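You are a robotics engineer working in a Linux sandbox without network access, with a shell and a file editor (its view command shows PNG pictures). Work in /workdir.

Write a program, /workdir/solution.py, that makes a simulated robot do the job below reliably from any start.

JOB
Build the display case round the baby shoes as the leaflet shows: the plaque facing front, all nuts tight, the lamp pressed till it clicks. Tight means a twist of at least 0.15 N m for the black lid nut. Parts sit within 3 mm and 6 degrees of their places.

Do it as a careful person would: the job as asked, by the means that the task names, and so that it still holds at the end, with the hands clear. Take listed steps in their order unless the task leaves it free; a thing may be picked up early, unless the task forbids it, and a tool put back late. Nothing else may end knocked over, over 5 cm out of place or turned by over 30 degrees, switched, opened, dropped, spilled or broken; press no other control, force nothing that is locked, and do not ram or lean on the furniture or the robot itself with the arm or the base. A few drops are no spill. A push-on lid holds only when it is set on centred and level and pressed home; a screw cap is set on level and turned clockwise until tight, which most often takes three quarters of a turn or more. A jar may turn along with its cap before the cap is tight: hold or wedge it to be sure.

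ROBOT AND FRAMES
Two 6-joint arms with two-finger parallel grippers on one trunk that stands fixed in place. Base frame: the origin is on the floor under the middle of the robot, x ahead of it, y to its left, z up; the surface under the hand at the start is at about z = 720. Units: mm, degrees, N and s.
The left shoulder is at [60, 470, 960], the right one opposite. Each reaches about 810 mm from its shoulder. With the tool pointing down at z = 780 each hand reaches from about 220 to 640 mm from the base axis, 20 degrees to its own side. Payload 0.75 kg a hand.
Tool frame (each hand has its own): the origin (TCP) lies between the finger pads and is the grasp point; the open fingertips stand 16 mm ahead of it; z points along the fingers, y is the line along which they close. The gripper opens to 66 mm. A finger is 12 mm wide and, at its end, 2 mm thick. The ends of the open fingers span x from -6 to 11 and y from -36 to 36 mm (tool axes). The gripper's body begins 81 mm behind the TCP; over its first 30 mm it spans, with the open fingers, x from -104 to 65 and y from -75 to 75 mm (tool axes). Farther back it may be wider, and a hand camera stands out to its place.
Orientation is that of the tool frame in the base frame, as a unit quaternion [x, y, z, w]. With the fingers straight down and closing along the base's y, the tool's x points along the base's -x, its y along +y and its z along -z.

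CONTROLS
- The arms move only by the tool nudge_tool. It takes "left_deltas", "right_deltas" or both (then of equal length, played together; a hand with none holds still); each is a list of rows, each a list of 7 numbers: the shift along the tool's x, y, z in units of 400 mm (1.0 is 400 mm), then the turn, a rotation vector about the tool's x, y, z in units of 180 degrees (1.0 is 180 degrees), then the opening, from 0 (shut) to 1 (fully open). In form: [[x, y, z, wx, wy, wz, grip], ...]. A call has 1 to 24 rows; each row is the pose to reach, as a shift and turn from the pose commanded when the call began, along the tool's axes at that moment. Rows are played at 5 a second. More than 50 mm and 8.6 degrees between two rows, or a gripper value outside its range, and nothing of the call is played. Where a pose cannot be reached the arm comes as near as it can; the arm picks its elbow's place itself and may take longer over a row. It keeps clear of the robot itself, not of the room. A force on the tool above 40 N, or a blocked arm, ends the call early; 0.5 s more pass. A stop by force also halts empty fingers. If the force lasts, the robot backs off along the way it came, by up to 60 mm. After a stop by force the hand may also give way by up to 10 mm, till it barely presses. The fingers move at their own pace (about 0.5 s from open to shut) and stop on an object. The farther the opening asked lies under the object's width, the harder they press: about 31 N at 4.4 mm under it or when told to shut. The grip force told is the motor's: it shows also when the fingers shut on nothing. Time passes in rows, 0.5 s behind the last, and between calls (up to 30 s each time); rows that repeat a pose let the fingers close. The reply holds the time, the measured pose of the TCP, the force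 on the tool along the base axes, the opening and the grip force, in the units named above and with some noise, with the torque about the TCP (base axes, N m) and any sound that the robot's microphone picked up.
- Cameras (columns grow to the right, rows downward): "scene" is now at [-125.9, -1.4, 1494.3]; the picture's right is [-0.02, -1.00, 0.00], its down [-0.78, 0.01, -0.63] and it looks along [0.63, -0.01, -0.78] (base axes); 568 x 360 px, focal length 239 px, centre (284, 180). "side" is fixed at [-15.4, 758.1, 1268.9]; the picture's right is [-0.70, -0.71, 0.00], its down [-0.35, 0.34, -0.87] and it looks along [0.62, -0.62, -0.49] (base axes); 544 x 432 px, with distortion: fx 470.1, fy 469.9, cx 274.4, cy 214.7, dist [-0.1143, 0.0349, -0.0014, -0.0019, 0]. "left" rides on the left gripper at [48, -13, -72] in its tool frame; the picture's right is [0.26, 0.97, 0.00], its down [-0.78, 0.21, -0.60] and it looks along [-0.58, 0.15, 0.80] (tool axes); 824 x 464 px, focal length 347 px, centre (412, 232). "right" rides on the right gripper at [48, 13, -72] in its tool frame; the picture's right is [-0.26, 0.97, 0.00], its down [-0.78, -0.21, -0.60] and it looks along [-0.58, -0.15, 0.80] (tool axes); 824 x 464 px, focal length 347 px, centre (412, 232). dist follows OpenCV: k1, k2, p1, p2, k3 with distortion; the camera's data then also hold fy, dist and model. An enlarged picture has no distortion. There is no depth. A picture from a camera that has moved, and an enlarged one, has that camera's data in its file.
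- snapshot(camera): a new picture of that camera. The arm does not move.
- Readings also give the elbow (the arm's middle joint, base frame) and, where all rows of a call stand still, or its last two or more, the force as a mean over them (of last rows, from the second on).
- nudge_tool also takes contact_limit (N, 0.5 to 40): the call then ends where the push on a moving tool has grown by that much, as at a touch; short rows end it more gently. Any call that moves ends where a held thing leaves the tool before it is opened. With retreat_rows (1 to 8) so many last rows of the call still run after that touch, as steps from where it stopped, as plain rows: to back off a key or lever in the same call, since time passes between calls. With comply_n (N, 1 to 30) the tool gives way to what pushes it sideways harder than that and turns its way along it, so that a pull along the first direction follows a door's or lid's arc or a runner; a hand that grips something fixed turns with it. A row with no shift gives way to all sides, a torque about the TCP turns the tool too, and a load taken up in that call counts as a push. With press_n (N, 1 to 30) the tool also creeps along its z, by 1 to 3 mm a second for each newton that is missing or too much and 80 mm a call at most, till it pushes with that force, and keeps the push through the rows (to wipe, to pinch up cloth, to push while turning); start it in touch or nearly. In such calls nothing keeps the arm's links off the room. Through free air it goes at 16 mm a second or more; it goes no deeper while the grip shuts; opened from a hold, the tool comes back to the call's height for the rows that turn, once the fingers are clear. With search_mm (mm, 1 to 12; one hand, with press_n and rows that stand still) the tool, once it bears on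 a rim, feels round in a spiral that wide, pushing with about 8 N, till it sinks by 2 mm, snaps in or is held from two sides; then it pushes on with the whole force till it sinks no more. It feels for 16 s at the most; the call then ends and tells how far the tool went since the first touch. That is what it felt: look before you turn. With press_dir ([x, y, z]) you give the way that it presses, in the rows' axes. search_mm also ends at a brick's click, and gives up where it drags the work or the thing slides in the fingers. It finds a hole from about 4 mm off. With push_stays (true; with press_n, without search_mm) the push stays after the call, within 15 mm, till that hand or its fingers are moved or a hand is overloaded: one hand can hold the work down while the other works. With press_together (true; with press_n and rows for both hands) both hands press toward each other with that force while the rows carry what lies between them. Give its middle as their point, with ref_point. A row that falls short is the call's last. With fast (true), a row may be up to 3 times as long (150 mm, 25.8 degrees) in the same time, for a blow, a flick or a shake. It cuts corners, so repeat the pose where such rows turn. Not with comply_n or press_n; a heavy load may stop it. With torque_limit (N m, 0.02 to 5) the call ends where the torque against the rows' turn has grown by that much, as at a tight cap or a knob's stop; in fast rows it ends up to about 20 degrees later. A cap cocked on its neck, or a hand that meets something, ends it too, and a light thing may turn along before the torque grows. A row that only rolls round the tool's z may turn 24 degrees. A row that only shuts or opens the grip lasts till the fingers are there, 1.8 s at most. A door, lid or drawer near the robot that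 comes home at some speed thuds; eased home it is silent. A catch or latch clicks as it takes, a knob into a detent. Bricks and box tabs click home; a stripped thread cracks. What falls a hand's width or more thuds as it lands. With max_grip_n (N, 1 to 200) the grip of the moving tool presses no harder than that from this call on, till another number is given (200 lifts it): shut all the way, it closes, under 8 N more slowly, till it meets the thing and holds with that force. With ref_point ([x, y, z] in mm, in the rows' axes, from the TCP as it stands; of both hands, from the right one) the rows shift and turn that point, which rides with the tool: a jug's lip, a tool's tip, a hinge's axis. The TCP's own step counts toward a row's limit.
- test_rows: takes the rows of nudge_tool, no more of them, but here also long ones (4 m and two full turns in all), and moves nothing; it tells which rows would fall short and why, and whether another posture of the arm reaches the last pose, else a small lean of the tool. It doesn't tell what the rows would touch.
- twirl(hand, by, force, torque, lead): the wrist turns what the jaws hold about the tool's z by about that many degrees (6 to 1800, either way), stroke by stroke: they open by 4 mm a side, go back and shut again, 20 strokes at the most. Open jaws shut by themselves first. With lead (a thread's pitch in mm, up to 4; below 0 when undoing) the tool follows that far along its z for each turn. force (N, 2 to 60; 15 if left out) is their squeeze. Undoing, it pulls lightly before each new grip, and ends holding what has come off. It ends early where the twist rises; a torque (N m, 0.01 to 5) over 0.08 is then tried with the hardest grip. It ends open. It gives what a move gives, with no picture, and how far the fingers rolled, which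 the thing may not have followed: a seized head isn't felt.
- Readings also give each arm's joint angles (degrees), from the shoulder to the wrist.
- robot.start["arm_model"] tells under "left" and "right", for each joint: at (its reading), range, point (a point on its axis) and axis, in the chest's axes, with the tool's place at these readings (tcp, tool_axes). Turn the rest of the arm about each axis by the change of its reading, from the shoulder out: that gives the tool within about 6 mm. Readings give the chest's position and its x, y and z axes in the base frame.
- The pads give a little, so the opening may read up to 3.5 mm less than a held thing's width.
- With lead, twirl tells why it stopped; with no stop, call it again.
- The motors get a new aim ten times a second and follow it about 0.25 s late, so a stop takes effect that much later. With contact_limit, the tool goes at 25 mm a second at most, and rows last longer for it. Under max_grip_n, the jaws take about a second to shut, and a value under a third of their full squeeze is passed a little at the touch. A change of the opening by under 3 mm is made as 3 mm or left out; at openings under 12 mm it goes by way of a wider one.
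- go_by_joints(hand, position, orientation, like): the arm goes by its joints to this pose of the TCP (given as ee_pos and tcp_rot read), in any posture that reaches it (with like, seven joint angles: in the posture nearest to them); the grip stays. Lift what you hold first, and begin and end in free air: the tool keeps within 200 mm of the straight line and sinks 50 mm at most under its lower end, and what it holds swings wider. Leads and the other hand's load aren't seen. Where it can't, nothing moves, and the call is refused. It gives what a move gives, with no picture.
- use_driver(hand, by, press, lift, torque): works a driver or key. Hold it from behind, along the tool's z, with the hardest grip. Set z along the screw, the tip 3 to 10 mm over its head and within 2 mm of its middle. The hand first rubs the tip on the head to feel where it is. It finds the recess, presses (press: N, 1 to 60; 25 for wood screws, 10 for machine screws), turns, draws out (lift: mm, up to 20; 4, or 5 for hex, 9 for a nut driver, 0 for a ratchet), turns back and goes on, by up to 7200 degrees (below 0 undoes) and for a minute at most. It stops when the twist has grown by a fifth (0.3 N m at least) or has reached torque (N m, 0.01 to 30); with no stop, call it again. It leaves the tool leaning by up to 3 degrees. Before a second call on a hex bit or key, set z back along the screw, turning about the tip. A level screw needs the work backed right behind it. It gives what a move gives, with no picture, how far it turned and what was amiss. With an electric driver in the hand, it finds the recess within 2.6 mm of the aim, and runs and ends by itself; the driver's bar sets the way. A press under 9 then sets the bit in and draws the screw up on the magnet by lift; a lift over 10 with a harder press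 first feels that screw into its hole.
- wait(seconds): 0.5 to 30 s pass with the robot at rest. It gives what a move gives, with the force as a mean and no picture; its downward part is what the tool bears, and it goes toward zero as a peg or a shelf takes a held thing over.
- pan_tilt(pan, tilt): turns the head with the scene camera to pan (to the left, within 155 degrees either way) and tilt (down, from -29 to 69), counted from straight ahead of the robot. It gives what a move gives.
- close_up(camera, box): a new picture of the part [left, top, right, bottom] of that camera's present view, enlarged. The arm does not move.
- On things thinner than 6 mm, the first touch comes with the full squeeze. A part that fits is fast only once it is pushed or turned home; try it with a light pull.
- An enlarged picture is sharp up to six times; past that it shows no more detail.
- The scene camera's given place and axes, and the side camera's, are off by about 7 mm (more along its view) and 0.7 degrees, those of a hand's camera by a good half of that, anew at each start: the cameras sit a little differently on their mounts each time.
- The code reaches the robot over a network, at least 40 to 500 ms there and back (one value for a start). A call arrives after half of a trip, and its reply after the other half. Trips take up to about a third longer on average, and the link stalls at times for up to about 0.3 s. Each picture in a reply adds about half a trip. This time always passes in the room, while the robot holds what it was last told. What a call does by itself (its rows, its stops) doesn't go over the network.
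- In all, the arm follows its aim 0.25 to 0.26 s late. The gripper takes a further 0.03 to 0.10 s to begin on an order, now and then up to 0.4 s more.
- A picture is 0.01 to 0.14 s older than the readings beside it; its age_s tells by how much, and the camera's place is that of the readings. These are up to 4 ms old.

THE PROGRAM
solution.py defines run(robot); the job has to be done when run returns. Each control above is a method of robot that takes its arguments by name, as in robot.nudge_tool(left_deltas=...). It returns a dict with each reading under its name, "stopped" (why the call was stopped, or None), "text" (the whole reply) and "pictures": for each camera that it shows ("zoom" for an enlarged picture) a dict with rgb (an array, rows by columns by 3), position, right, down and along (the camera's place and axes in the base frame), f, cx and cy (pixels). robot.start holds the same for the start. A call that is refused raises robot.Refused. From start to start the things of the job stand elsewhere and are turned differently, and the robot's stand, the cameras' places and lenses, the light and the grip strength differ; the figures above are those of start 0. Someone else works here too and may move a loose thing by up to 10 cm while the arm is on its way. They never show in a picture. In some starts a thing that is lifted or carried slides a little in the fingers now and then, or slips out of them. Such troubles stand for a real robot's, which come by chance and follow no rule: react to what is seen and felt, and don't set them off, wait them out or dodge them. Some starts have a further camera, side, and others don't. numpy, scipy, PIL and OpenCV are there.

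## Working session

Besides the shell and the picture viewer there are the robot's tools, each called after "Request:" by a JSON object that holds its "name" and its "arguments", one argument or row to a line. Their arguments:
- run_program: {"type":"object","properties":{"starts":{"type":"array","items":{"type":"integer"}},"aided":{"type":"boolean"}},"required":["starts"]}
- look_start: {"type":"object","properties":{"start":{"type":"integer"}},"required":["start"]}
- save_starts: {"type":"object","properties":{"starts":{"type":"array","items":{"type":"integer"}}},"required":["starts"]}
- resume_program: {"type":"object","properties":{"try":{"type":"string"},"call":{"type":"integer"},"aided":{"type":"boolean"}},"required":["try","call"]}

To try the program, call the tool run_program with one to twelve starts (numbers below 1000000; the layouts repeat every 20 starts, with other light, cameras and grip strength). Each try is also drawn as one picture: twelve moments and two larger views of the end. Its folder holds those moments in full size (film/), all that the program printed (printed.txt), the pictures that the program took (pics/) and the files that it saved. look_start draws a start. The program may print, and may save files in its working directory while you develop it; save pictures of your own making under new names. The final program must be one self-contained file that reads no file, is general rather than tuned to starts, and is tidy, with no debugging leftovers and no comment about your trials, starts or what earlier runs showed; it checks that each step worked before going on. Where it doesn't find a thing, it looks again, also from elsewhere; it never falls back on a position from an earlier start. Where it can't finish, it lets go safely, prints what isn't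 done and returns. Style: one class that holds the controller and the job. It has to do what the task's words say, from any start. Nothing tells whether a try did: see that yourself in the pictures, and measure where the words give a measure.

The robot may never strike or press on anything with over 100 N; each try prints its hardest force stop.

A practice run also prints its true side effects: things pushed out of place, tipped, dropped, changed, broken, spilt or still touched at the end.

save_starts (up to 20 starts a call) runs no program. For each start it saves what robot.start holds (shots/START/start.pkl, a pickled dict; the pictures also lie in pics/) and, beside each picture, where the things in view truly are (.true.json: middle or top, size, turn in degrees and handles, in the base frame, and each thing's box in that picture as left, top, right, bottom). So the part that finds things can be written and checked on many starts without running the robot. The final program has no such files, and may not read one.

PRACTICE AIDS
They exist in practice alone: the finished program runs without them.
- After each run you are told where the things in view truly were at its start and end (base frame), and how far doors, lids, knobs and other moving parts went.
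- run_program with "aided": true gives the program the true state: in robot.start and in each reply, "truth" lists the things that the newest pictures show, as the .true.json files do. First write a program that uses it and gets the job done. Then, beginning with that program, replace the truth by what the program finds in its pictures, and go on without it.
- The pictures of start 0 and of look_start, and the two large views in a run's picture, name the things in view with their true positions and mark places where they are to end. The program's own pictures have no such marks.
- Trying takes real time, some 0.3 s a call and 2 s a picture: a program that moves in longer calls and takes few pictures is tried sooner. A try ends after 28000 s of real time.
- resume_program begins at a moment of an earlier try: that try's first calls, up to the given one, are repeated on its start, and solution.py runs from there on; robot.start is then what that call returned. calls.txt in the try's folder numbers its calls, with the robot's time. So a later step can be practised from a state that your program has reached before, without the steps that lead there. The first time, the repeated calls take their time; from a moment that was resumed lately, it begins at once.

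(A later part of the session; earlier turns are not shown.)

```bash
cd /workdir && ls && cmp solution.py /tmp/final_c.py && echo same && wc -l solution.py src/* && diff -r src /tmp/src_034 | head -60
```

```text
E.pkl
build.py
dev
dev.py
exp_common.py
kin.py
lib.py
m0.py
mont.py
old
pics
runs
shots
solution.py
src
src_old1
src_old2
src_old3
src_old4
start0
t1.py
t10.py
t11.py
t12.py
t13.py
t14.py
t15.py
t16.py
t17.py
t18.py
t19.py
t2.py
t3.py
t4.py
t5.py
t6.py
t7.py
t8.py
t9.py
v1.py
v2.py
v3.py
v4.py
x.py
x2.py
same
  2012 solution.py
   140 src/a_geom.py
   210 src/b_edges.py
    78 src/c_arm.py
   113 src/d_views.py
   198 src/e_parts.py
   385 src/f_filter.py
   171 src/g_motion.py
   223 src/h_plan.py
   503 src/i_skills.py
     4 src/z_run.txt
  4037 total
diff -r src/i_skills.py /tmp/src_034/i_skills.py
369d368
<         One with a lesser twist counts in part, since the whole case may give way before the pads slide.
390c389
<             nearly = 1 in firm[-4:] or spot.turned > 1600
---
>             nearly = any(firm[-4:]) or spot.turned > 1600
398,399c397,398
<             firm.append(1 if 'torque' in (reply['stopped'] or '') or twist > 0.2 else 0.3 * (nearly and twist > 0.12))
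<             tight = sum(firm[-12:]) > 2.9 and spot.rest < 0.7
---
>             firm.append('torque' in (reply['stopped'] or '') or twist > 0.2)
>             tight = sum(firm[-9:]) >= 3 and spot.rest < 0.7
```

```bash
cd /workdir && sed -n 300,503p src/i_skills.py
```

```text
            except RuntimeError:
                if arm.held is None:
                    raise
        else:
            self.lower(arm, self.on_base(thing), -200, -200)
        self.release(arm)
        self.leave_loose(thing)

    # ------------------------------------------------------------ the job

    def loose_things(self, *sorts):
        """The things of these kinds that are not built in yet, after a look for those that are lost."""
        def loose():
            return [thing for thing in self.things if thing.parent is None and any(thing.kind is sort for sort in sorts)]

        if not loose() or not all(thing.sought for thing in self.lost):
            self.search()
        return loose()

    def carry(self, plan):
        """Takes a thing to the plan's place and lets it go there."""
        arm, thing = plan.arm, plan.thing
        self.pick(plan)
        if plan.passing is not None:
            self.pass_on(arm, plan.passing)
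            arm = plan.passing.arm
        self.insert(arm, plan.spot, plan.seat)
        if not self.release(arm) and not self.still_there(thing):
            self.lose(thing)
            raise RuntimeError(f'the {thing.kind.name} is gone from where it was put')

    def park_thing(self, plan):
        self.carry(plan)
        self.level(plan.thing, plan.seat)
        self.leave_loose(plan.thing)

    def clear_site(self):
        """Moves the small parts that the case would wall in."""
        for thing in self.loose_things(NUT, LAMP):
            if self.walled_in(thing) and (plan := self.escape_plan(thing)):
                self.note('ESCAPE', plan.arm.name, plan.cost, plan.seat[:3, 3])
                self.park_thing(plan)

    def fill(self, spot):
        """Brings a part to its place, by way of a resting place or the other hand where it has to."""
        for _ in range(4):
            things = self.loose_things(spot.kind)
            plan = self.plan(things, spot)
            if plan is None:
                for thing in things:
                    self.give_up_on(thing)
                break
            if plan.spot is not spot:
                self.park_thing(plan)
                continue
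            self.carry(plan)
            if not self.sits(plan.thing, spot):
                self.leave_loose(plan.thing)
                raise RuntimeError(f'the {spot.kind.name} does not sit in its place')
            if spot.kind is LID:
                self.level(plan.thing, plan.seat)
            spot.thing = plan.thing
            return
        raise RuntimeError(f'no {spot.kind.name} is found within reach')

    def tighten(self, spot):
        """Screws a nut down in long strokes until it resists, and then in short ones until several end with a firm twist.

        The short strokes differ in length, since the twist comes and goes as the pads slide over the nut's facets.
        One with a lesser twist counts in part, since the whole case may give way before the pads slide.
        The fingers shut gently, since a jolt may tip the plaque, and they hold the nut down until its thread has caught.
        """
        nut, plan = spot.thing, self.turning_plan(spot)
        if plan is None:
            raise RuntimeError('no hand can turn the nut')
        arm, grasps, opening = plan.arm, plan.grasps, NUT.width + 12
        self.note('TURN', arm.name, 'tilt', -np.degrees(np.arcsin(np.hypot(*grasps[0][:2, 2]))), 'rows', len(grasps) - 1)
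        self.make_way(arm)
        stroke, firm = None, []
        while spot.turned < 3000:
            nut.pose = shift(z=spot.rest) @ spot.seats[0]
            self.admit(nut, [0.3, 0.3, 0.7, 0.2, 0.2, 0])
            if stroke is None:
                self.reach_for(arm, nut, grasps[0], opening, (45, 25))
            else:
                self.follow(arm, list(where(nut) @ stroke[-2::-1]))
                self.look(arm, nut)
                self.settle(arm, where(nut) @ grasps[0])
            if not self.squeeze(arm, NUT, grasps[0], GENTLE_GRIP):
                raise RuntimeError('the fingers missed the nut')
            nearly = 1 in firm[-4:] or spot.turned > 1600
            stroke, before = grasps[:5 + len(firm) % 4] if nearly else grasps, where(arm.tool)
            held_down = shift(z=min(before[2, 3] - (where(nut) @ stroke[0])[2, 3], 0) - 4) if spot.turned < 200 else shift()
            reply = self.follow(arm, list(held_down @ where(nut) @ stroke[1:]), learn=False, max_grip_n=FULL_GRIP,
                                torque_limit=1.0 if nearly else 0.2)
            angle, twist = max((30 - yaw_of(where(arm.tool) @ inverse(before))) % 360 - 30, 1), reply[arm.name + '_torque'][2]
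            self.note('  stroke', angle, spot.turned, 'z', self.offset(nut, spot.seats[0]), 'gap', arm.gap, arm.reply[arm.name + '_force'], arm.reply[arm.name + '_torque'], reply['stopped'])
            spot.turned, spot.rest = spot.turned + max(angle, 30), max(spot.rest - angle / 360, 0)
            firm.append(1 if 'torque' in (reply['stopped'] or '') or twist > 0.2 else 0.3 * (nearly and twist > 0.12))
            tight = sum(firm[-12:]) > 2.9 and spot.rest < 0.7
            self.loosen(self.base, [0.2, 0.2, 0, 0, 0, 0.15])
            self.set_opening(arm, opening)
            if tight or reply['stopped']:
                stroke = None
                self.withdraw(arm, 40)
                self.loosen(self.base, [1.5, 1.5, 0, 0, 0, 0.7])
                self.study(arm, nut)
            if tight:
                return
        raise RuntimeError('the nut does not get tight')

    def press(self, spot):
        """Presses the lamp with the shut fingertips, harder each time, until its click has been heard."""
        lamp = spot.thing
        touches = np.array([shift(z=LAMP.height) @ spin(Z, turn) @ spin(Y, -tilt) @ DOWN @ shift(-PAD[0], 0, -16)
                            for turn in range(0, 360, 15) for tilt in range(-45, 1, 5)])
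        poses = frame(where(lamp)[:3, 3]) @ touches
        costs = np.array([np.maximum(self.strain(arm, poses), self.strain(arm, shift(z=25) @ poses)) for arm in self.arms])
        side, index = np.unravel_index(np.argmin(costs + 8 * (1 + touches[:, 2, 2])), costs.shape)
        arm = self.arms[side]

        def touch(height):
            return frame(where(lamp)[:3, 3] + height * Z) @ touches[index]

        self.make_way(arm)
        arm.opening, self.intent = 0, (arm, touch(0))
        self.travel(arm, touch(25))
        self.study(arm, lamp)
        self.move(arm, touch(4), touch(0), pace=5)
        for push in (8, 14, 20, 26, 32):
            self.send(arm, [self.aim_for(arm, self.joints_for(arm, touch(-2)), np.eye(6)[1], push)] * 3)
            self.note('  press', push, self.miss(arm, touch(0)), arm.reply[arm.name + '_force'], 'clicks', self.clicks)
            if self.clicks and push >= 20:
                break
        self.move(arm, touch(35), pace=6, learn=False)
        if not self.clicks:
            raise RuntimeError('the lamp does not click')

    def free_hands(self):
        """Draws the empty hands back, and sets down what a hand holds."""
        for arm in self.arms:
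            if arm.held is None and not arm.parked:
                self.withdraw(arm, 45)
        for arm in self.arms:
            if arm.held is not None:
                self.make_way(arm)
                self.regain_base()
                self.set_aside(arm)

    def persist(self, work, *arguments, tries=8):
        """Does a piece of work; after a setback it begins again, and shuns the pose that it was making for."""
        for attempt in range(tries):
            try:
                self.intent = None
                if attempt:
                    self.free_hands()
                    if not self.regain_base():
                        raise RuntimeError('the base is not in sight')
                return work(*arguments)
            except (RuntimeError, self.robot.Refused) as error:
                setback = error
                print(f'Setback: {setback}.')
                self.note('SETBACK', setback)
                self.loosen(self.base, [2, 2, 0, 0, 0, 1])
                if self.intent is not None:
                    self.intent[0].shunned.append(self.intent[1])
        raise RuntimeError(setback)

    def complete(self, spot):
        """Fills a place and fastens its part; a part that has come off since an earlier attempt is fetched anew."""
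        if spot.thing is not None and not self.still_there(spot.thing):
            self.lose(spot.thing)
            spot.thing = None
        if spot.thing is None:
            self.clicks, spot.turned, spot.rest = 0, 0.0, spot.proud
            self.fill(spot)
        if spot.kind is NUT:
            self.tighten(spot)
        if spot.kind is LAMP:
            self.press(spot)
        spot.done = True

    def stand_clear(self):
        self.free_hands()
        for arm in self.arms:
            self.park(arm)

    def build(self):
        spots = [spot for step in self.steps for spot in step]
        try:
            self.survey()
            for arm in self.arms:
                self.persist(self.calibrate, arm, tries=2)
            self.persist(self.clear_site)
            for spot in spots:
                self.persist(self.complete, spot)
        except (RuntimeError, self.robot.Refused) as error:
            print(f'Giving up: {error}.')
        try:
            self.persist(self.stand_clear, tries=3)
        except RuntimeError:
            print('The hands could not be drawn clear.')
        undone = [spot.kind.name for spot in spots if not spot.done]
        print('Not done: ' + ', '.join(undone) + '.' if undone else 'The display case is built.')
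```

```bash
cd /workdir && sed -n 1,300p src/i_skills.py
```

```text
    # ------------------------------------------------------------ taking things

    def calibrate(self, arm):
        """Measures the arm against the base, and the camera against the fingers."""
        fingers = node(arm.tool, shift(), kind=kind('fingers', finger_edges(OPEN), [NOTHING], 360, good=0.7))
        toward = unit(np.r_[where(self.base)[:2, 3] - arm.shoulder[:2], 0])
        heading, seen, views = np.arctan2(toward[1], toward[0]) / DEG, 0, []
        self.make_way(arm)
        for back, height, yaw, tilt, arm.opening in ((170, 190, 0, 0, OPEN), (90, 150, 50, -5, 40), (20, 170, 150, -25, 24),
                                                     (110, 150, -55, 10, OPEN)):
            turn = spin(Z, heading + yaw * arm.side) @ spin(Y, -tilt) @ DOWN
            self.travel(arm, frame(where(self.base)[:3, 3] - back * toward + height * Z) @ turn)
            views.append((self.snapshot(arm.camera), finger_edges(arm.gap)))
            seen += self.see_case(views[-1][0])
        views.sort(key=lambda entry: -self.sight(entry[0], fingers, entry[1]).match)
        if sum(self.observe(view, fingers, model=model) for view, model in views) == 0 or seen < 2:
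            raise RuntimeError(f'the {arm.name} hand does not see its fingers and the base')

    def settle(self, arm, goal):
        for _ in range(3):
            if np.linalg.norm(self.miss(arm, goal)[:3]) > 2:
                self.follow(arm, [goal])

    def reach_for(self, arm, thing, grasp, opening, distances):
        """Brings the open fingers round a thing, looking at it from these distances on the way; tells whether it was there.

        A clear pane may not show edge on, so that is left to the fingers to tell.
        """
        def goal(distance):
            return self.within_reach(arm, self.leaned(arm, where(thing) @ grasp) @ shift(z=-distance))

        arm.opening, self.intent = OPEN if thing.parent is None else opening, (arm, goal(0))
        self.travel(arm, goal(distances[0]))
        for distance in distances[1:] + (7,):
            if not self.look(arm, thing)[0] and thing.parent is None and not (thing.kind.pane and thing.kind.clear):
                return False
            arm.opening = opening
            self.move(arm, goal(distance), pace=16)
        self.move(arm, goal(0), pace=8)
        self.settle(arm, goal(0))
        if np.linalg.norm(self.miss(arm, goal(0))[:3]) > 4.5:
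            raise RuntimeError(f'the fingers do not get round the {thing.kind.name}')
        return True

    def squeeze(self, arm, sort, grasp, force=FULL_GRIP):
        """Shuts the fingers; tells whether such a thing is between them."""
        self.set_opening(arm, 0, max_grip_n=force)
        return least_gap(sort) < arm.gap < span(sort, grasp) * 1.45 + 3

    def attach(self, arm, thing, grasp):
        """Takes a thing to be held by the shut fingers, which have drawn it to their middle."""
        off = step_between(shift(), frame(-PAD) @ inverse(where(arm.tool)) @ where(thing) @ grasp @ frame(PAD))
        slopes = self.slopes(arm.tool, thing)[0]
        lengthwise = np.abs(grasp[0, :3]) * np.sqrt(slopes @ self.doubt @ slopes) * thing.kind.pane
        self.note('  closed off', off, 'gap', arm.gap, 'force', arm.reply[arm.name + '_grip_force'], lengthwise)
        thing.parent, thing.pose, arm.held = arm.grip, frame(-PAD) @ inverse(grasp), thing
        arm.grip.pose = nudged(frame(PAD), off * [1, 0, 1, 0, 1, 0])
        self.admit(thing, np.zeros(6))
        self.admit(arm.grip, [*np.maximum([1.0, 0.4, 1.0], lengthwise), 1 + 30 * abs(grasp[2, 1]), 2.0, 1.0 if thing.kind.period else 0.1])

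    def pick(self, plan):
        """Takes a thing and lifts it; at a flat one the fingertips go down until they touch the floor."""
        arm, thing, sort = plan.arm, plan.thing, plan.thing.kind
        above, deeper = sort.height - plan.grasp[2, 3] + 28, 2.5 * (span(sort, plan.grasp) != sort.width)
        grasp = frame(-deeper * where(thing)[2, :3]) @ plan.grasp
        self.make_way(arm)
        if not (self.reach_for(arm, thing, grasp, plan.opening, (above + 45, above)) and self.squeeze(arm, sort, grasp)):
            self.give_up_on(thing)
            raise RuntimeError(f'the {sort.name} is not where it was')
        if thing.home is None:
            thing.home = where(thing)
        self.attach(arm, thing, plan.grasp)
        self.move(arm, self.within_reach(arm, shift(z=35) @ where(arm.tool)), pace=10)
        self.look(arm, thing)

    def withdraw(self, arm, distance):
        """Opens the fingers where they press on something, and draws them back this far or until they have room to open wide."""
        if arm.opening < arm.gap - 1.5:
            self.set_opening(arm, arm.gap + 10)
        hand, obstacles = np.vstack([hand_solids(gap, -arm.side) for gap in (OPEN / 2, OPEN)]), self.obstacles()
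        poses = [self.within_reach(arm, where(arm.tool) @ shift(z=-distance - more)) for more in range(0, 73, 12)]
        self.move(arm, next((pose for pose in poses if clearance(apply(pose, hand), obstacles) > 5), poses[0]), pace=16, learn=False)

    def pass_on(self, giver, passing):
        taker, thing = passing.arm, giver.held
        self.travel(giver, passing.meeting @ self.in_hand(giver))
        self.study(giver, thing)
        self.reach_for(taker, thing, passing.grasp, opening_for(thing.kind, passing.grasp), (60, 35))
        if not self.squeeze(taker, thing.kind, passing.grasp):
            raise RuntimeError(f'the {taker.name} hand missed the {thing.kind.name}')
        self.attach(taker, thing, passing.grasp)
        giver.held = None
        self.set_opening(giver, giver.gap + 20)
        self.withdraw(giver, 60)
        self.make_way(taker)
        self.look(taker, thing)

    # ------------------------------------------------------------ putting things in

    def in_hand(self, arm):
        """The tool's pose in the frame of the thing that it holds."""
        return inverse(arm.grip.pose @ arm.held.pose)

    def carrying(self, arm, pose):
        """The tool's pose when the thing that it holds has this pose in the base's frame."""
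        return where(self.base) @ pose @ self.in_hand(arm)

    def on_base(self, thing):
        return inverse(where(self.base)) @ where(thing)

    def offset(self, thing, seat):
        """The step from a seat to where the thing's middle is, in the base's axes."""
        middle = frame(seat[:3, 3] + thing.kind.height / 2 * Z)
        return step_between(middle, self.on_base(thing) @ inverse(seat) @ middle)

    def guided(self, spot, seat):
        """The seat, moved as far as the parts that form its opening lie off their own."""
        if not spot.guides:
            return seat
        level = seat[2, 3] + spot.depth
        meant = np.array([np.r_[guide.seats[0, :2, 3], level] for guide in spot.guides])
        found = np.array([apply(self.on_base(guide.thing), Z * (level - guide.seats[0, 2, 3])) for guide in spot.guides])
        turn = np.cross(unit(meant[0] - meant[-1]), unit(found[0] - found[-1]))[2]
        return shift(*(found - meant).mean(0)[:2]) @ seat @ frame(turn=Z * turn)

    def touched(self, arm):
        """Allows for what may have given way at a touch."""
        self.loosen(self.base, [0.3, 0.3, 0, 0, 0, 0.15])
        self.loosen(arm.grip, [0.15, 0, 0.15, 0.1, 1.8 if arm.held.kind.pane else 0.6, 0.1])
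        for guide in self.other(arm).watched[1:]:
            self.loosen(guide, [0.1, 0.1, 0.1, 0.15, 0.15, 0.6])

    def watch(self, arm, guides):
        """Turns the other hand's camera on the face of the held pane, which its own hand sees only edge on."""
        other, pane = self.other(arm), arm.held
        half = pane.kind.solids[..., 0].max()
        points = apply(where(pane), list(itertools.product((-half, half), (0,), (-84, -54, -24, 16))))
        stand = self.vantage([other], points, [side * where(pane)[:3, 1] + Z / 2 for side in (1, -1)], arm)
        self.note('  watch', stand and (apply(inverse(where(pane)) @ stand.pose, other.camera.pose[:3, 3]), stand.pose[:3, 3]))
        if stand is not None:
            other.opening = OPEN
            self.travel(other, stand.pose)
            self.look(other, pane)
            other.watched = [pane] + guides

    def feel_in(self, arm, up, down, feet, spread, pivot=(0, 0, 0)):
        """Lowers the held thing from the pose up to the pose down until its feet go in; tells whether they did.

        Each try is made where the opening most likely lies, given where the feet have met its rim so far. spread is the
        doubt about the opening, as a shift along the thing's x and y and a turn about the pivot.
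        """
        thing, feet = arm.held, np.array(feet, float)
        about = up @ frame(pivot)
        draws = np.random.default_rng(0).normal(size=(300, 3)) * spread * np.repeat([1, 2], 150)[:, None]
        guesses = [about @ shift(x, y) @ spin(Z, yaw) @ inverse(about) for x, y, yaw in np.vstack([np.zeros(3), draws])]
        openings = np.array([apply(guess @ down, feet)[:, :2] for guess in guesses])
        near = np.exp(-np.linalg.norm(openings[:, None] - openings, axis=3).max(2) ** 2 / thing.kind.play ** 2 / 2)
        odds, sunk = np.ones(len(guesses)), apply(down, feet)[:, 2].mean() + 2.6
        for attempt in range(12):
            aside = guesses[(near @ odds).argmax() if attempt else 0]
            self.follow(arm, [self.carrying(arm, shift(z=2.5) @ aside @ up)], learn=attempt == 0)
            self.follow(arm, [self.carrying(arm, aside @ up)])
            self.follow(arm, self.line(self.carrying(arm, aside @ up), self.carrying(arm, aside @ down), 3), learn=False)
            self.touched(arm)
            if thing.kind.pane or attempt % 4 == 3:
                self.study(arm, thing)
            landed = apply(self.on_base(thing), feet)
            self.note('  hop', attempt, 'aim', (apply(aside @ down, feet) - apply(down, feet))[0, :2], 'landed', (landed - apply(down, feet)).ravel(), 'F', arm.reply[arm.name + '_force'], 'grip', step_between(frame(PAD), arm.grip.pose))
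            if landed[:, 2].mean() < sunk:
                return True
            odds *= 1 - 0.85 * np.exp(-(np.linalg.norm(openings - landed[:, :2], axis=2).max(1) / thing.kind.play) ** 4)
        return False

    def feel_in_level(self, arm, seat, mouth):
        feet = arm.held.kind.feet
        yaw = 0.5 / np.abs(feet).max() / DEG if len(feet) > 1 else 0
        return self.feel_in(arm, shift(z=mouth + 2) @ seat, shift(z=mouth - 4.5) @ seat, feet, [0.5, 0.5, yaw])

    def feel_in_by_ends(self, arm, seat, mouth):
        """Puts one corner of a pane into its groove, holds it in there and lowers the other."""
        half = arm.held.kind.solids[..., 0].max()

        def leaning(end, along, height, rise):
            return seat @ shift(end * half + end * along, 0, mouth + height) @ spin(Y, end * rise / (2 * half) / DEG) @ shift(-end * half)

        end = min((1, -1), key=lambda end: self.strain(arm, self.carrying(arm, leaning(end, 0, 4, 10))))
        first, second = (end * half, 0, 0), (-end * half, 0, 0)
        return (self.feel_in(arm, leaning(end, -1.0, 2, 10), leaning(end, -1.0, -5, 10), [first], [0.3, 0.6, 0])
                and self.feel_in(arm, leaning(end, 1.0, -6, 8.5), leaning(end, 1.0, -6, 0), [second], [0, 0, 0.35 / half / DEG], first))

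    def lower(self, arm, seat, height, floor):
        """Lowers the held thing in steps to this height over its seat, or onto the floor; tells whether it came along."""
        thing, now = arm.held, self.offset(arm.held, seat)[2]
        for goal in np.linspace(now, height, int(np.ceil(max(now - height, 1) / 14)) + 1)[1:]:
            for push in (0, 5):
                self.move(arm, self.carrying(arm, shift(z=goal - push) @ seat), pace=6, learn=False)
                self.touched(arm)
                if thing.kind.pane or push:
                    self.study(arm, thing)
                self.note('  lower', goal - push, self.offset(thing, seat), 'F', arm.reply[arm.name + '_force'])
                if self.offset(thing, seat)[2] < max(goal + 3.5, floor + (4.5 if thing.kind.pane else 2.5)):
                    break
            else:
                return False
        return True

    def draw_up(self, arm, seat, height):
        """Lifts the held thing straight up, as out of an opening, if it is well below this height over its seat."""
        rise = height - self.offset(arm.held, seat)[2]
        if rise > 6:
            self.move(arm, self.within_reach(arm, shift(z=rise) @ where(arm.tool)), pace=8, learn=False)

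    def measure(self, arm, spot):
        """Looks at the held thing and its place."""
        self.study(arm, *[guide.thing for guide in spot.guides], arm.held)
        if spot.mouths and not self.base.seen:
            raise RuntimeError('the base is not where it was')

    def hover(self, arm, spot, seat, height):
        """Holds the thing this high over its seat and measures it there."""
        self.draw_up(arm, seat, height - 4)
        self.move(arm, self.within_reach(arm, self.carrying(arm, shift(z=height) @ seat)), pace=8)
        self.measure(arm, spot)

    def feed(self, arm, spot, seat):
        """Brings the held thing from above its seat down through each opening."""
        thing, by_ends = arm.held, len(spot.guides) == 2
        if by_ends:
            self.watch(arm, [guide.thing for guide in spot.guides])
        self.hover(arm, spot, seat, spot.depth + (16 if by_ends else 10))
        if not spot.mouths and not self.lower(arm, seat, -2.5, 4):
            raise RuntimeError(f'something is in the way of the {thing.kind.name}')
        for mouth, height in zip(spot.mouths, [mouth + 5 for mouth in spot.mouths[1:]] + [spot.rest - 2.5]):
            for attempt in range(4):
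                if attempt or by_ends or mouth < spot.depth:
                    self.hover(arm, spot, seat, mouth + 8)
                feel_in = self.feel_in_by_ends if by_ends else self.feel_in_level
                if feel_in(arm, self.guided(spot, seat), mouth) and self.lower(arm, seat, height, spot.rest):
                    break
                if not by_ends and abs(self.offset(thing, seat)[2] - mouth) < 4:
                    mouth = self.offset(thing, seat)[2]
            else:
                raise RuntimeError(f'the {thing.kind.name} does not go in')
        self.note('seated', self.offset(thing, seat))

    def insert(self, arm, spot, seat):
        """Brings the held thing into its seat, or else leaves it held clear above."""
        self.intent = arm, self.carrying(arm, seat)
        self.travel(arm, self.carrying(arm, shift(z=spot.depth + 30) @ seat))
        self.measure(arm, spot)
        try:
            self.feed(arm, spot, seat)
        except RuntimeError:
            if arm.held is not None:
                self.draw_up(arm, seat, spot.depth + 18)
            raise

    def release(self, arm):
        """Takes the push off the held thing, lets it go, draws back and looks where it stays."""
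        self.send(arm, [self.aim_for(arm, arm.joints, np.zeros(6))] * 2)
        thing, depth, arm.held = arm.held, arm.held.kind.height - self.in_hand(arm)[2, 3], None
        thing.parent, thing.pose = self.base, self.on_base(thing)
        self.admit(thing, [1, 1, 1, thing.kind.rocks, 1, 1.5])
        self.withdraw(arm, depth + 36)
        self.set_opening(arm, max(arm.opening, 40))
        self.loosen(self.base, [0.5, 0.5, 0, 0, 0, 0.3])
        return self.study(arm, thing)[0]

    def sits(self, thing, spot):
        """Whether a thing lies in its place; a pane that is in line with its grooves cannot be off along them."""
        off = min((self.offset(thing, seat) for seat in spot.seats), key=lambda off: abs(off[5]))
        self.note('released', off)
        aside = abs(off[:2] @ spot.seats[0, :2, 1]) if spot.kind.pane else np.hypot(*off[:2])
        return aside < 3.5 and off[2] < spot.rest + spot.kind.snug and np.hypot(*off[3:5]) < 4.5 and (abs(off[5]) < 6 or not spot.kind.period)

    def level(self, thing, seat):
        """Takes a released thing to lie flat at the height of this seat."""
        thing.pose = shift(*thing.pose[:2, 3], seat[2, 3]) @ spin(Z, yaw_of(thing.pose))
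        self.admit(thing, [1, 1, 0.3, 0.2, 0.2, 1])

    def leave_loose(self, thing):
        thing.parent, thing.pose = None, where(thing)
        self.admit(thing, [1.5, 1.5, 0.7, 0.7, 0.7, 2])

    def set_aside(self, arm):
        """Puts the held thing back in its stand, or else on the nearest free spot."""
        thing, sort, obstacles = arm.held, arm.held.kind, self.obstacles(arm.held)
        poses = sorted(self.free_spots(thing), key=lambda pose: np.linalg.norm(pose[:3, 3] - where(thing)[:3, 3]))
        slots = [top for top in sort.stand_solids[:1, :, 2].max(1) if top > 0]
        spots = [self.resting_place(sort, thing.home, *slots)] if len(sort.stand_solids) else []
        spots += [self.resting_place(sort, pose @ spin(Z, turn)) for pose in poses for turn in (0, 180)]
        options = ((spot, seat) for spot in spots for seat in spot.seats for tool in [self.carrying(arm, seat)]
                   if self.strain(arm, np.array([tool, shift(z=30) @ tool])).max() < 2
                   and self.crowding(arm, [tool], arm.gap + 9, obstacles) < np.inf)
        for spot, seat in itertools.islice(options, 3):
            try:
                self.insert(arm, spot, seat)
                break
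            except RuntimeError:
```

```bash
cd /workdir && ls runs/034_start380 | head -20; ls runs/034_start380/film | head -30; cat runs/034_start380/printed.txt | tail -20; sed -n 1,5p runs/034_start380/calls.txt; cat /tmp/yaw.py
```

```text
calls.txt
film
film.png
pics
printed.txt
solution.py
00_0s.png
01_59s.png
02_110s.png
03_228s.png
04_360s.png
05_555s.png
06_760s.png
07_935s.png
08_1151s.png
09_1569s.png
10_1935s.png
11_2340s.png
The display case is built.
1 1.5 s pan_tilt
2 2.0 s snapshot
3 3.9 s go_by_joints
4 6.3 s go_by_joints
5 6.8 s snapshot
import sys,glob,json,os,cv2,numpy as np
sys.path.insert(0,'/tmp'); from final_a import *
np.set_printoptions(precision=1,suppress=True,linewidth=200)
SH={0:(0,0),1:(-150,-200),2:(-100,0),3:(-50,-100),4:(-100,-50),5:(-100,-100),6:(-50,-150),7:(-150,-50),8:(-50,-100),9:(-150,-100),10:(-100,-50),11:(-100,-100),12:(-50,0),13:(-100,-150),14:(-100,-200),15:(-100,-100),16:(-100,-200),17:(-150,-100),18:(-50,-50),19:(-50,-50)}
body=np.vstack(BASE.body)
for d in sys.argv[1:]:
    dx,dy=SH[int(d.split('start')[1])%20]; base=shift(500+dx,100+dy,752); sd=np.array([9,9,9,.8,.8,1.5]); out=[]
    for f in sorted(glob.glob(d+'/pics/*_zoom.png'),key=lambda f:int(os.path.basename(f).split('_')[0])):
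        j=json.load(open(f[:-3]+'json'))
        if j['position'][2]<1400 or j['f']<700: continue
        j['rgb']=cv2.imread(f)[...,::-1].copy(); v=as_view(j); to=inverse(v.pose); p=pixels_of(v,base[:3,3])
        if abs(p[0]-284)>130 or abs(p[1]-180)>130: continue
        fit=fit_edges(v,body,to@base,np.diag(sd**2),NOTHING,4.0)
        if fit.match<0.4:
            fit=fit_edges(v,body,to@base,np.diag(np.array([6,6,1,.2,.2,3])**2),NOTHING,4.0)
            if fit.match<0.45: continue
        base=v.pose@fit.pose; sd=np.array([2.5,2.5,.3,.05,.05,1.2])
        out.append('%s:(%.0f,%.0f,%.1f)'%(os.path.basename(f).split('_')[0],*base[:2,3],yaw_of(base)))
    print(d,' '.join(out))
```

```bash
cd /workdir && for r in 024 027 031 033 034; do echo == $r; python3 dev/lean.py $r 2>&1 | tail -13; done
```

```text
== 024
024_start320 163:-4.2 178:-3.8 181:-3.7 190:-3.9 ... -4.0 -4.1 -4.1 -4.1 -4.1 -4.1 -4.0 0.0 0.1 0.1 yaw -3.9
024_start321 148:0.1 161:0.1 164:0.1 175:0.1 ... 0.1 0.1 0.2 0.2 0.2 0.1 0.1 0.2 0.3 0.1 yaw 0.8
024_start323 153:-0.1 156:-0.2 167:-0.1 184:0.0 ... -0.0 0.1 0.0 -0.0 0.1 -0.0 -0.0 -0.1 0.1 0.0 yaw 0.4
024_start324 142:-0.6 145:-0.6 159:-0.6 174:-0.6 ... -0.6 -0.6 -0.5 -0.4 -0.5 -0.4 -0.5 -0.1 -0.0 0.0 yaw -1.3
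024_start326 138:0.2 153:-0.0 156:-0.1 167:0.0 ... 0.0 0.0 0.1 -0.1 -0.0 -0.1 -0.0 0.1 0.1 -0.1 yaw -0.0
024_start327 143:-0.8 146:-0.7 157:-0.6 172:-0.8 ... -0.7 -0.7 -0.7 -0.8 -0.8 -0.9 -0.7 -0.6 -0.4 -0.4 yaw -0.6
024_start328 126:-0.4 141:-0.3 144:-0.3 158:-0.3 ... -0.4 -0.3 -0.4 -0.4 -0.4 -0.3 -0.3 -0.4 -0.3 -0.3 yaw -0.4
024_start329 161:0.0 168:0.1 175:-0.2 191:-0.3 ... -0.0 0.1 0.0 -0.0 -0.1 -0.2 -0.1 0.0 0.1 0.1 yaw 0.0
024_start332 144:-4.3 189:-4.1 192:-4.1 205:-4.1 ... -4.1 -4.1 -4.1 -4.1 -4.1 -4.1 -4.0 -3.9 -4.0 -3.9 yaw -5.3
024_start334 123:-0.5 137:-0.7 140:-0.7 151:-0.7 ... -0.6 -0.6 -0.5 -0.6 -0.6 -0.7 -0.7 -0.3 -0.1 -0.4 yaw -2.7
024_start336 126:-0.5 142:-0.4 146:-0.4 157:-0.4 ... -0.4 -0.4 -0.4 -0.4 -0.5 -0.5 -0.4 -0.0 -0.1 -0.1 yaw -0.6
024_start337 163:-0.3 179:-0.4 182:-0.4 193:-0.4 ... -0.4 -0.4 -0.4 -0.4 -0.4 -0.4 -0.3 -0.3 -0.1 -0.2 yaw -0.5
== 027
027_start340 202:6.6 220:6.9 250:5.6 258:-0.0 ... -0.0 0.1 -0.0 -0.2 -0.1 -0.0 -0.0 0.0 0.1 0.1 yaw -1.9
027_start341 184:0.0 187:0.1 197:0.1 211:0.2 ... 0.1 0.1 0.1 0.1 0.1 0.1 0.2 0.2 0.2 0.2 yaw -0.6
027_start342 203:-0.3 206:-0.3 219:-0.3 230:-0.3 ... -0.3 -0.2 -0.4 -0.5 -0.3 -0.3 -0.3 -0.2 -0.2 -0.2 yaw -0.1
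027_start343 145:-0.1 148:-0.1 159:-0.0 175:0.2 ... 0.0 0.1 0.1 0.1 0.2 0.1 0.1 -4.3 -4.3 -4.2 yaw -1.0
027_start344 146:-0.3 149:-0.3 160:-0.3 175:-0.3 ... -0.3 -0.3 -0.3 -0.3 -0.4 -0.2 -0.2 -0.2 -0.0 -0.0 yaw 0.2
027_start345 143:-0.2 151:-0.2 156:-0.1 157:-0.2 ... -0.3 -0.2 -0.3 -0.3 -0.2 -0.2 -0.2 -0.2 -0.0 -0.1 yaw -1.5
027_start346 125:-0.2 139:-0.4 142:-0.3 153:-0.3 ... -0.3 -0.2 -0.1 -0.2 -0.3 -0.1 -0.1 0.0 0.2 0.2 yaw -1.2
027_start347 178:-0.5 181:-0.5 196:-0.5 204:-0.4 ... -0.4 -0.4 -0.4 -0.4 -0.4 -0.5 -0.2 -0.3 -0.1 -0.1 yaw 0.2
027_start348 130:0.2 145:0.3 148:0.3 159:0.3 ... 0.3 0.3 0.2 0.2 0.1 0.1 0.2 -0.1 -0.1 0.0 yaw -0.2
027_start349 157:-0.7 171:-0.7 174:-0.7 185:-0.8 ... -0.8 -0.7 -0.7 -0.8 -0.8 -0.8 -0.6 -0.6 -0.4 -0.3 yaw -0.3
027_start350 149:-0.6 152:-0.6 163:-0.6 178:-0.4 ... -0.6 -0.6 -0.6 -0.6 -0.6 -0.5 -0.4 -0.3 -0.1 -0.1 yaw -0.9
027_start351 153:-0.7 158:-0.4 159:-0.5 174:-0.6 ... -0.6 -0.6 -0.7 -0.6 -0.5 -0.5 -0.5 -0.2 0.1 0.0 yaw -0.6
== 031
031_start352 183:-0.1 198:-0.0 201:-0.1 214:-0.1 ... -0.1 -0.1 -0.1 -0.1 -0.1 -0.1 -0.1 0.0 0.0 -0.1 yaw 0.2
031_start353 163:-0.8 178:-0.8 181:-0.7 197:-0.7 ... -0.8 -0.7 -0.7 -0.7 -0.6 -0.8 -0.7 -0.7 -0.6 -0.5 yaw -0.8
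031_start354 1121:-0.2 1124:-0.2 1134:-0.3 1138:-0.1 ... -0.2 -0.2 -0.3 -0.1 yaw 1.3
031_start355 155:-0.4 171:-0.6 174:-0.7 188:-0.5 ... -0.5 -0.5 -0.5 -0.5 -0.5 -0.4 -0.4 -0.5 -0.4 -0.5 yaw -0.8
031_start356 205:-0.1 219:-0.1 223:-0.1 236:-0.1 ... -0.1 -0.0 0.0 -0.0 -0.0 -0.2 -0.1 -0.0 -0.0 0.0 yaw -0.8
031_start357 194:-0.3 210:-0.5 213:-0.5 226:-0.5 ... -0.5 -0.5 -0.4 -0.5 -0.6 -0.6 -0.5 -0.5 -0.4 -0.4 yaw 0.1
031_start358 229:0.2 232:0.2 240:0.3 246:0.2 ... 0.2 0.2 0.2 0.1 -0.0 0.0 0.1 0.2 0.2 0.3 yaw 1.0
031_start359 162:0.1 177:-0.1 180:0.1 193:0.0 ... -0.0 0.2 0.1 0.0 -0.1 -0.0 -0.1 -0.1 -0.0 -0.0 yaw -0.1
031_start360 102:-0.6 237:0.2 251:0.0 255:-0.1 ... 0.1 0.2 0.2 0.1 0.0 -0.1 0.1 0.1 -0.0 0.0 yaw -0.7
031_start361 192:-0.6 196:-0.4 209:-0.3 219:-0.3 ... -0.3 -0.4 -0.4 -0.4 -0.5 -0.5 -0.4 -0.3 -0.3 -0.2 yaw -0.5
031_start362 172:-0.1 175:-0.2 186:-0.4 191:-0.4 ... -0.4 -0.4 -0.3 -0.3 -0.3 -0.3 -0.2 0.0 -0.2 -0.1 yaw -3.4
031_start363 175:-0.7 178:-0.7 195:-0.7 205:-0.7 ... -0.7 -0.6 -0.7 -0.7 -0.7 -0.6 -0.6 -0.7 -0.6 -0.6 yaw -0.9
== 033
033_start364 237:-0.2 240:-0.3 253:-0.3 264:-0.3 ... -0.3 -0.3 -0.4 -0.4 -0.4 -0.4 -0.2 -0.1 -0.3 -0.2 yaw 0.3
033_start365 156:-0.4 172:-0.5 175:-0.5 188:-0.6 ... -0.6 -0.5 -0.6 -0.6 -0.5 -0.6 -0.7 -0.5 -0.5 -0.4 yaw -0.4
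033_start366 170:-0.4 185:-0.7 188:-0.5 201:-0.7 ... -0.6 -0.5 -0.6 -0.6 -0.5 -0.5 -0.6 -0.6 -0.5 -0.4 yaw -0.5
033_start367 204:-0.2 207:-0.1 220:0.1 231:-0.2 ... -0.1 0.1 0.0 -0.1 -0.1 -0.1 0.0 0.1 0.0 0.1 yaw -0.7
033_start368 236:-0.1 239:0.0 252:0.1 263:0.0 ... 0.0 0.1 0.0 0.0 0.0 -0.1 -0.1 0.1 -0.1 0.1 yaw -0.2
033_start369 211:-0.4 229:-0.4 232:-0.7 245:-0.5 ... -0.5 -0.4 -0.4 -0.5 -0.5 -0.5 -0.5 -0.4 -0.4 -0.4 yaw -0.1
033_start370 179:-0.7 182:-0.7 198:-0.8 209:-0.7 ... -0.7 -0.7 -0.8 -0.9 -0.9 -0.7 -0.6 -0.6 -0.6 -0.6 yaw 0.6
033_start371 159:-0.2 174:-0.5 177:-0.4 190:-0.4 ... -0.3 -0.3 -0.3 -0.5 -0.4 -0.5 -0.3 -0.5 -0.3 -0.2 yaw 0.2
033_start372  ...  yaw 0.7
033_start373 189:-0.0 205:-0.0 208:0.1 217:0.0 ... -0.0 -0.0 0.1 0.0 0.1 -0.2 0.1 0.2 0.2 0.2 yaw 0.3
033_start374 198:-0.2 211:-0.1 214:-0.1 227:-0.2 ... -0.1 -0.1 0.0 -0.0 -0.1 -0.1 -0.1 0.0 -0.0 0.0 yaw 1.0
033_start375 156:0.1 171:0.1 174:0.0 187:-0.1 ... 0.1 0.1 -0.0 -0.1 -0.1 -0.0 0.1 0.0 0.2 0.2 yaw -0.6
== 034
034_start372 174:-0.1 188:-0.1 191:-0.2 205:-0.2 ... -0.2 -0.2 -0.3 -0.3 -0.2 -0.2 -0.1 -0.2 -0.1 -0.3 yaw 0.2
034_start376 211:-0.6 214:-0.6 227:-0.5 238:-0.6 ... -0.6 -0.6 -0.6 -0.7 -0.8 -0.8 -0.6 -0.6 -0.6 -0.5 yaw 0.0
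034_start377 193:-0.3 209:-0.2 212:-0.3 225:-0.3 ... -0.3 -0.3 -0.3 -0.3 -0.3 -0.4 -0.3 -0.2 -0.1 -0.1 yaw -0.8
034_start378 206:-0.7 209:-0.8 219:-0.8 224:-0.9 ... -0.8 -0.7 -0.8 -0.8 -0.9 -0.8 -0.8 -0.9 -0.9 -0.6 yaw -0.3
034_start379 204:0.1 207:0.0 220:0.1 231:0.1 ... 0.1 0.1 0.0 0.1 0.1 -0.0 0.1 0.1 0.1 0.0 yaw -0.4
034_start380 228:0.1 242:0.1 245:0.1 261:0.2 ... 0.1 0.1 0.2 0.1 0.2 0.0 0.0 0.2 0.3 0.4 yaw -6.6
034_start381 184:0.1 197:0.2 201:-0.0 214:-0.0 ... 0.1 0.0 0.2 0.2 0.2 0.1 0.0 0.2 0.2 0.2 yaw -0.1
034_start382 203:-0.3 207:-0.2 220:-0.3 230:-0.3 ... -0.3 -0.2 -0.3 -0.3 -0.3 -0.3 -0.2 -0.2 -0.2 -0.2 yaw -1.0
034_start383 224:-0.1 240:-0.1 243:-0.2 256:-0.2 ... -0.2 -0.2 -0.2 -0.1 -0.1 -0.3 -0.2 -0.2 -0.0 -0.1 yaw -0.1
034_start384 171:-0.2 174:-0.2 187:-0.3 198:-0.3 ... -0.3 -0.3 -0.3 -0.4 -0.3 -0.4 -0.3 -0.1 -0.1 -0.1 yaw -0.2
034_start385 157:-0.4 172:-0.5 175:-0.7 188:-0.6 ... -0.6 -0.5 -0.5 -0.6 -0.6 -0.6 -0.5 -0.6 -0.5 -0.6 yaw 0.3
034_start386 153:0.0 168:-0.1 171:-0.1 184:0.0 ... 0.0 0.1 -0.0 -0.1 -0.1 0.0 0.1 0.0 0.2 0.2 yaw -1.1
```

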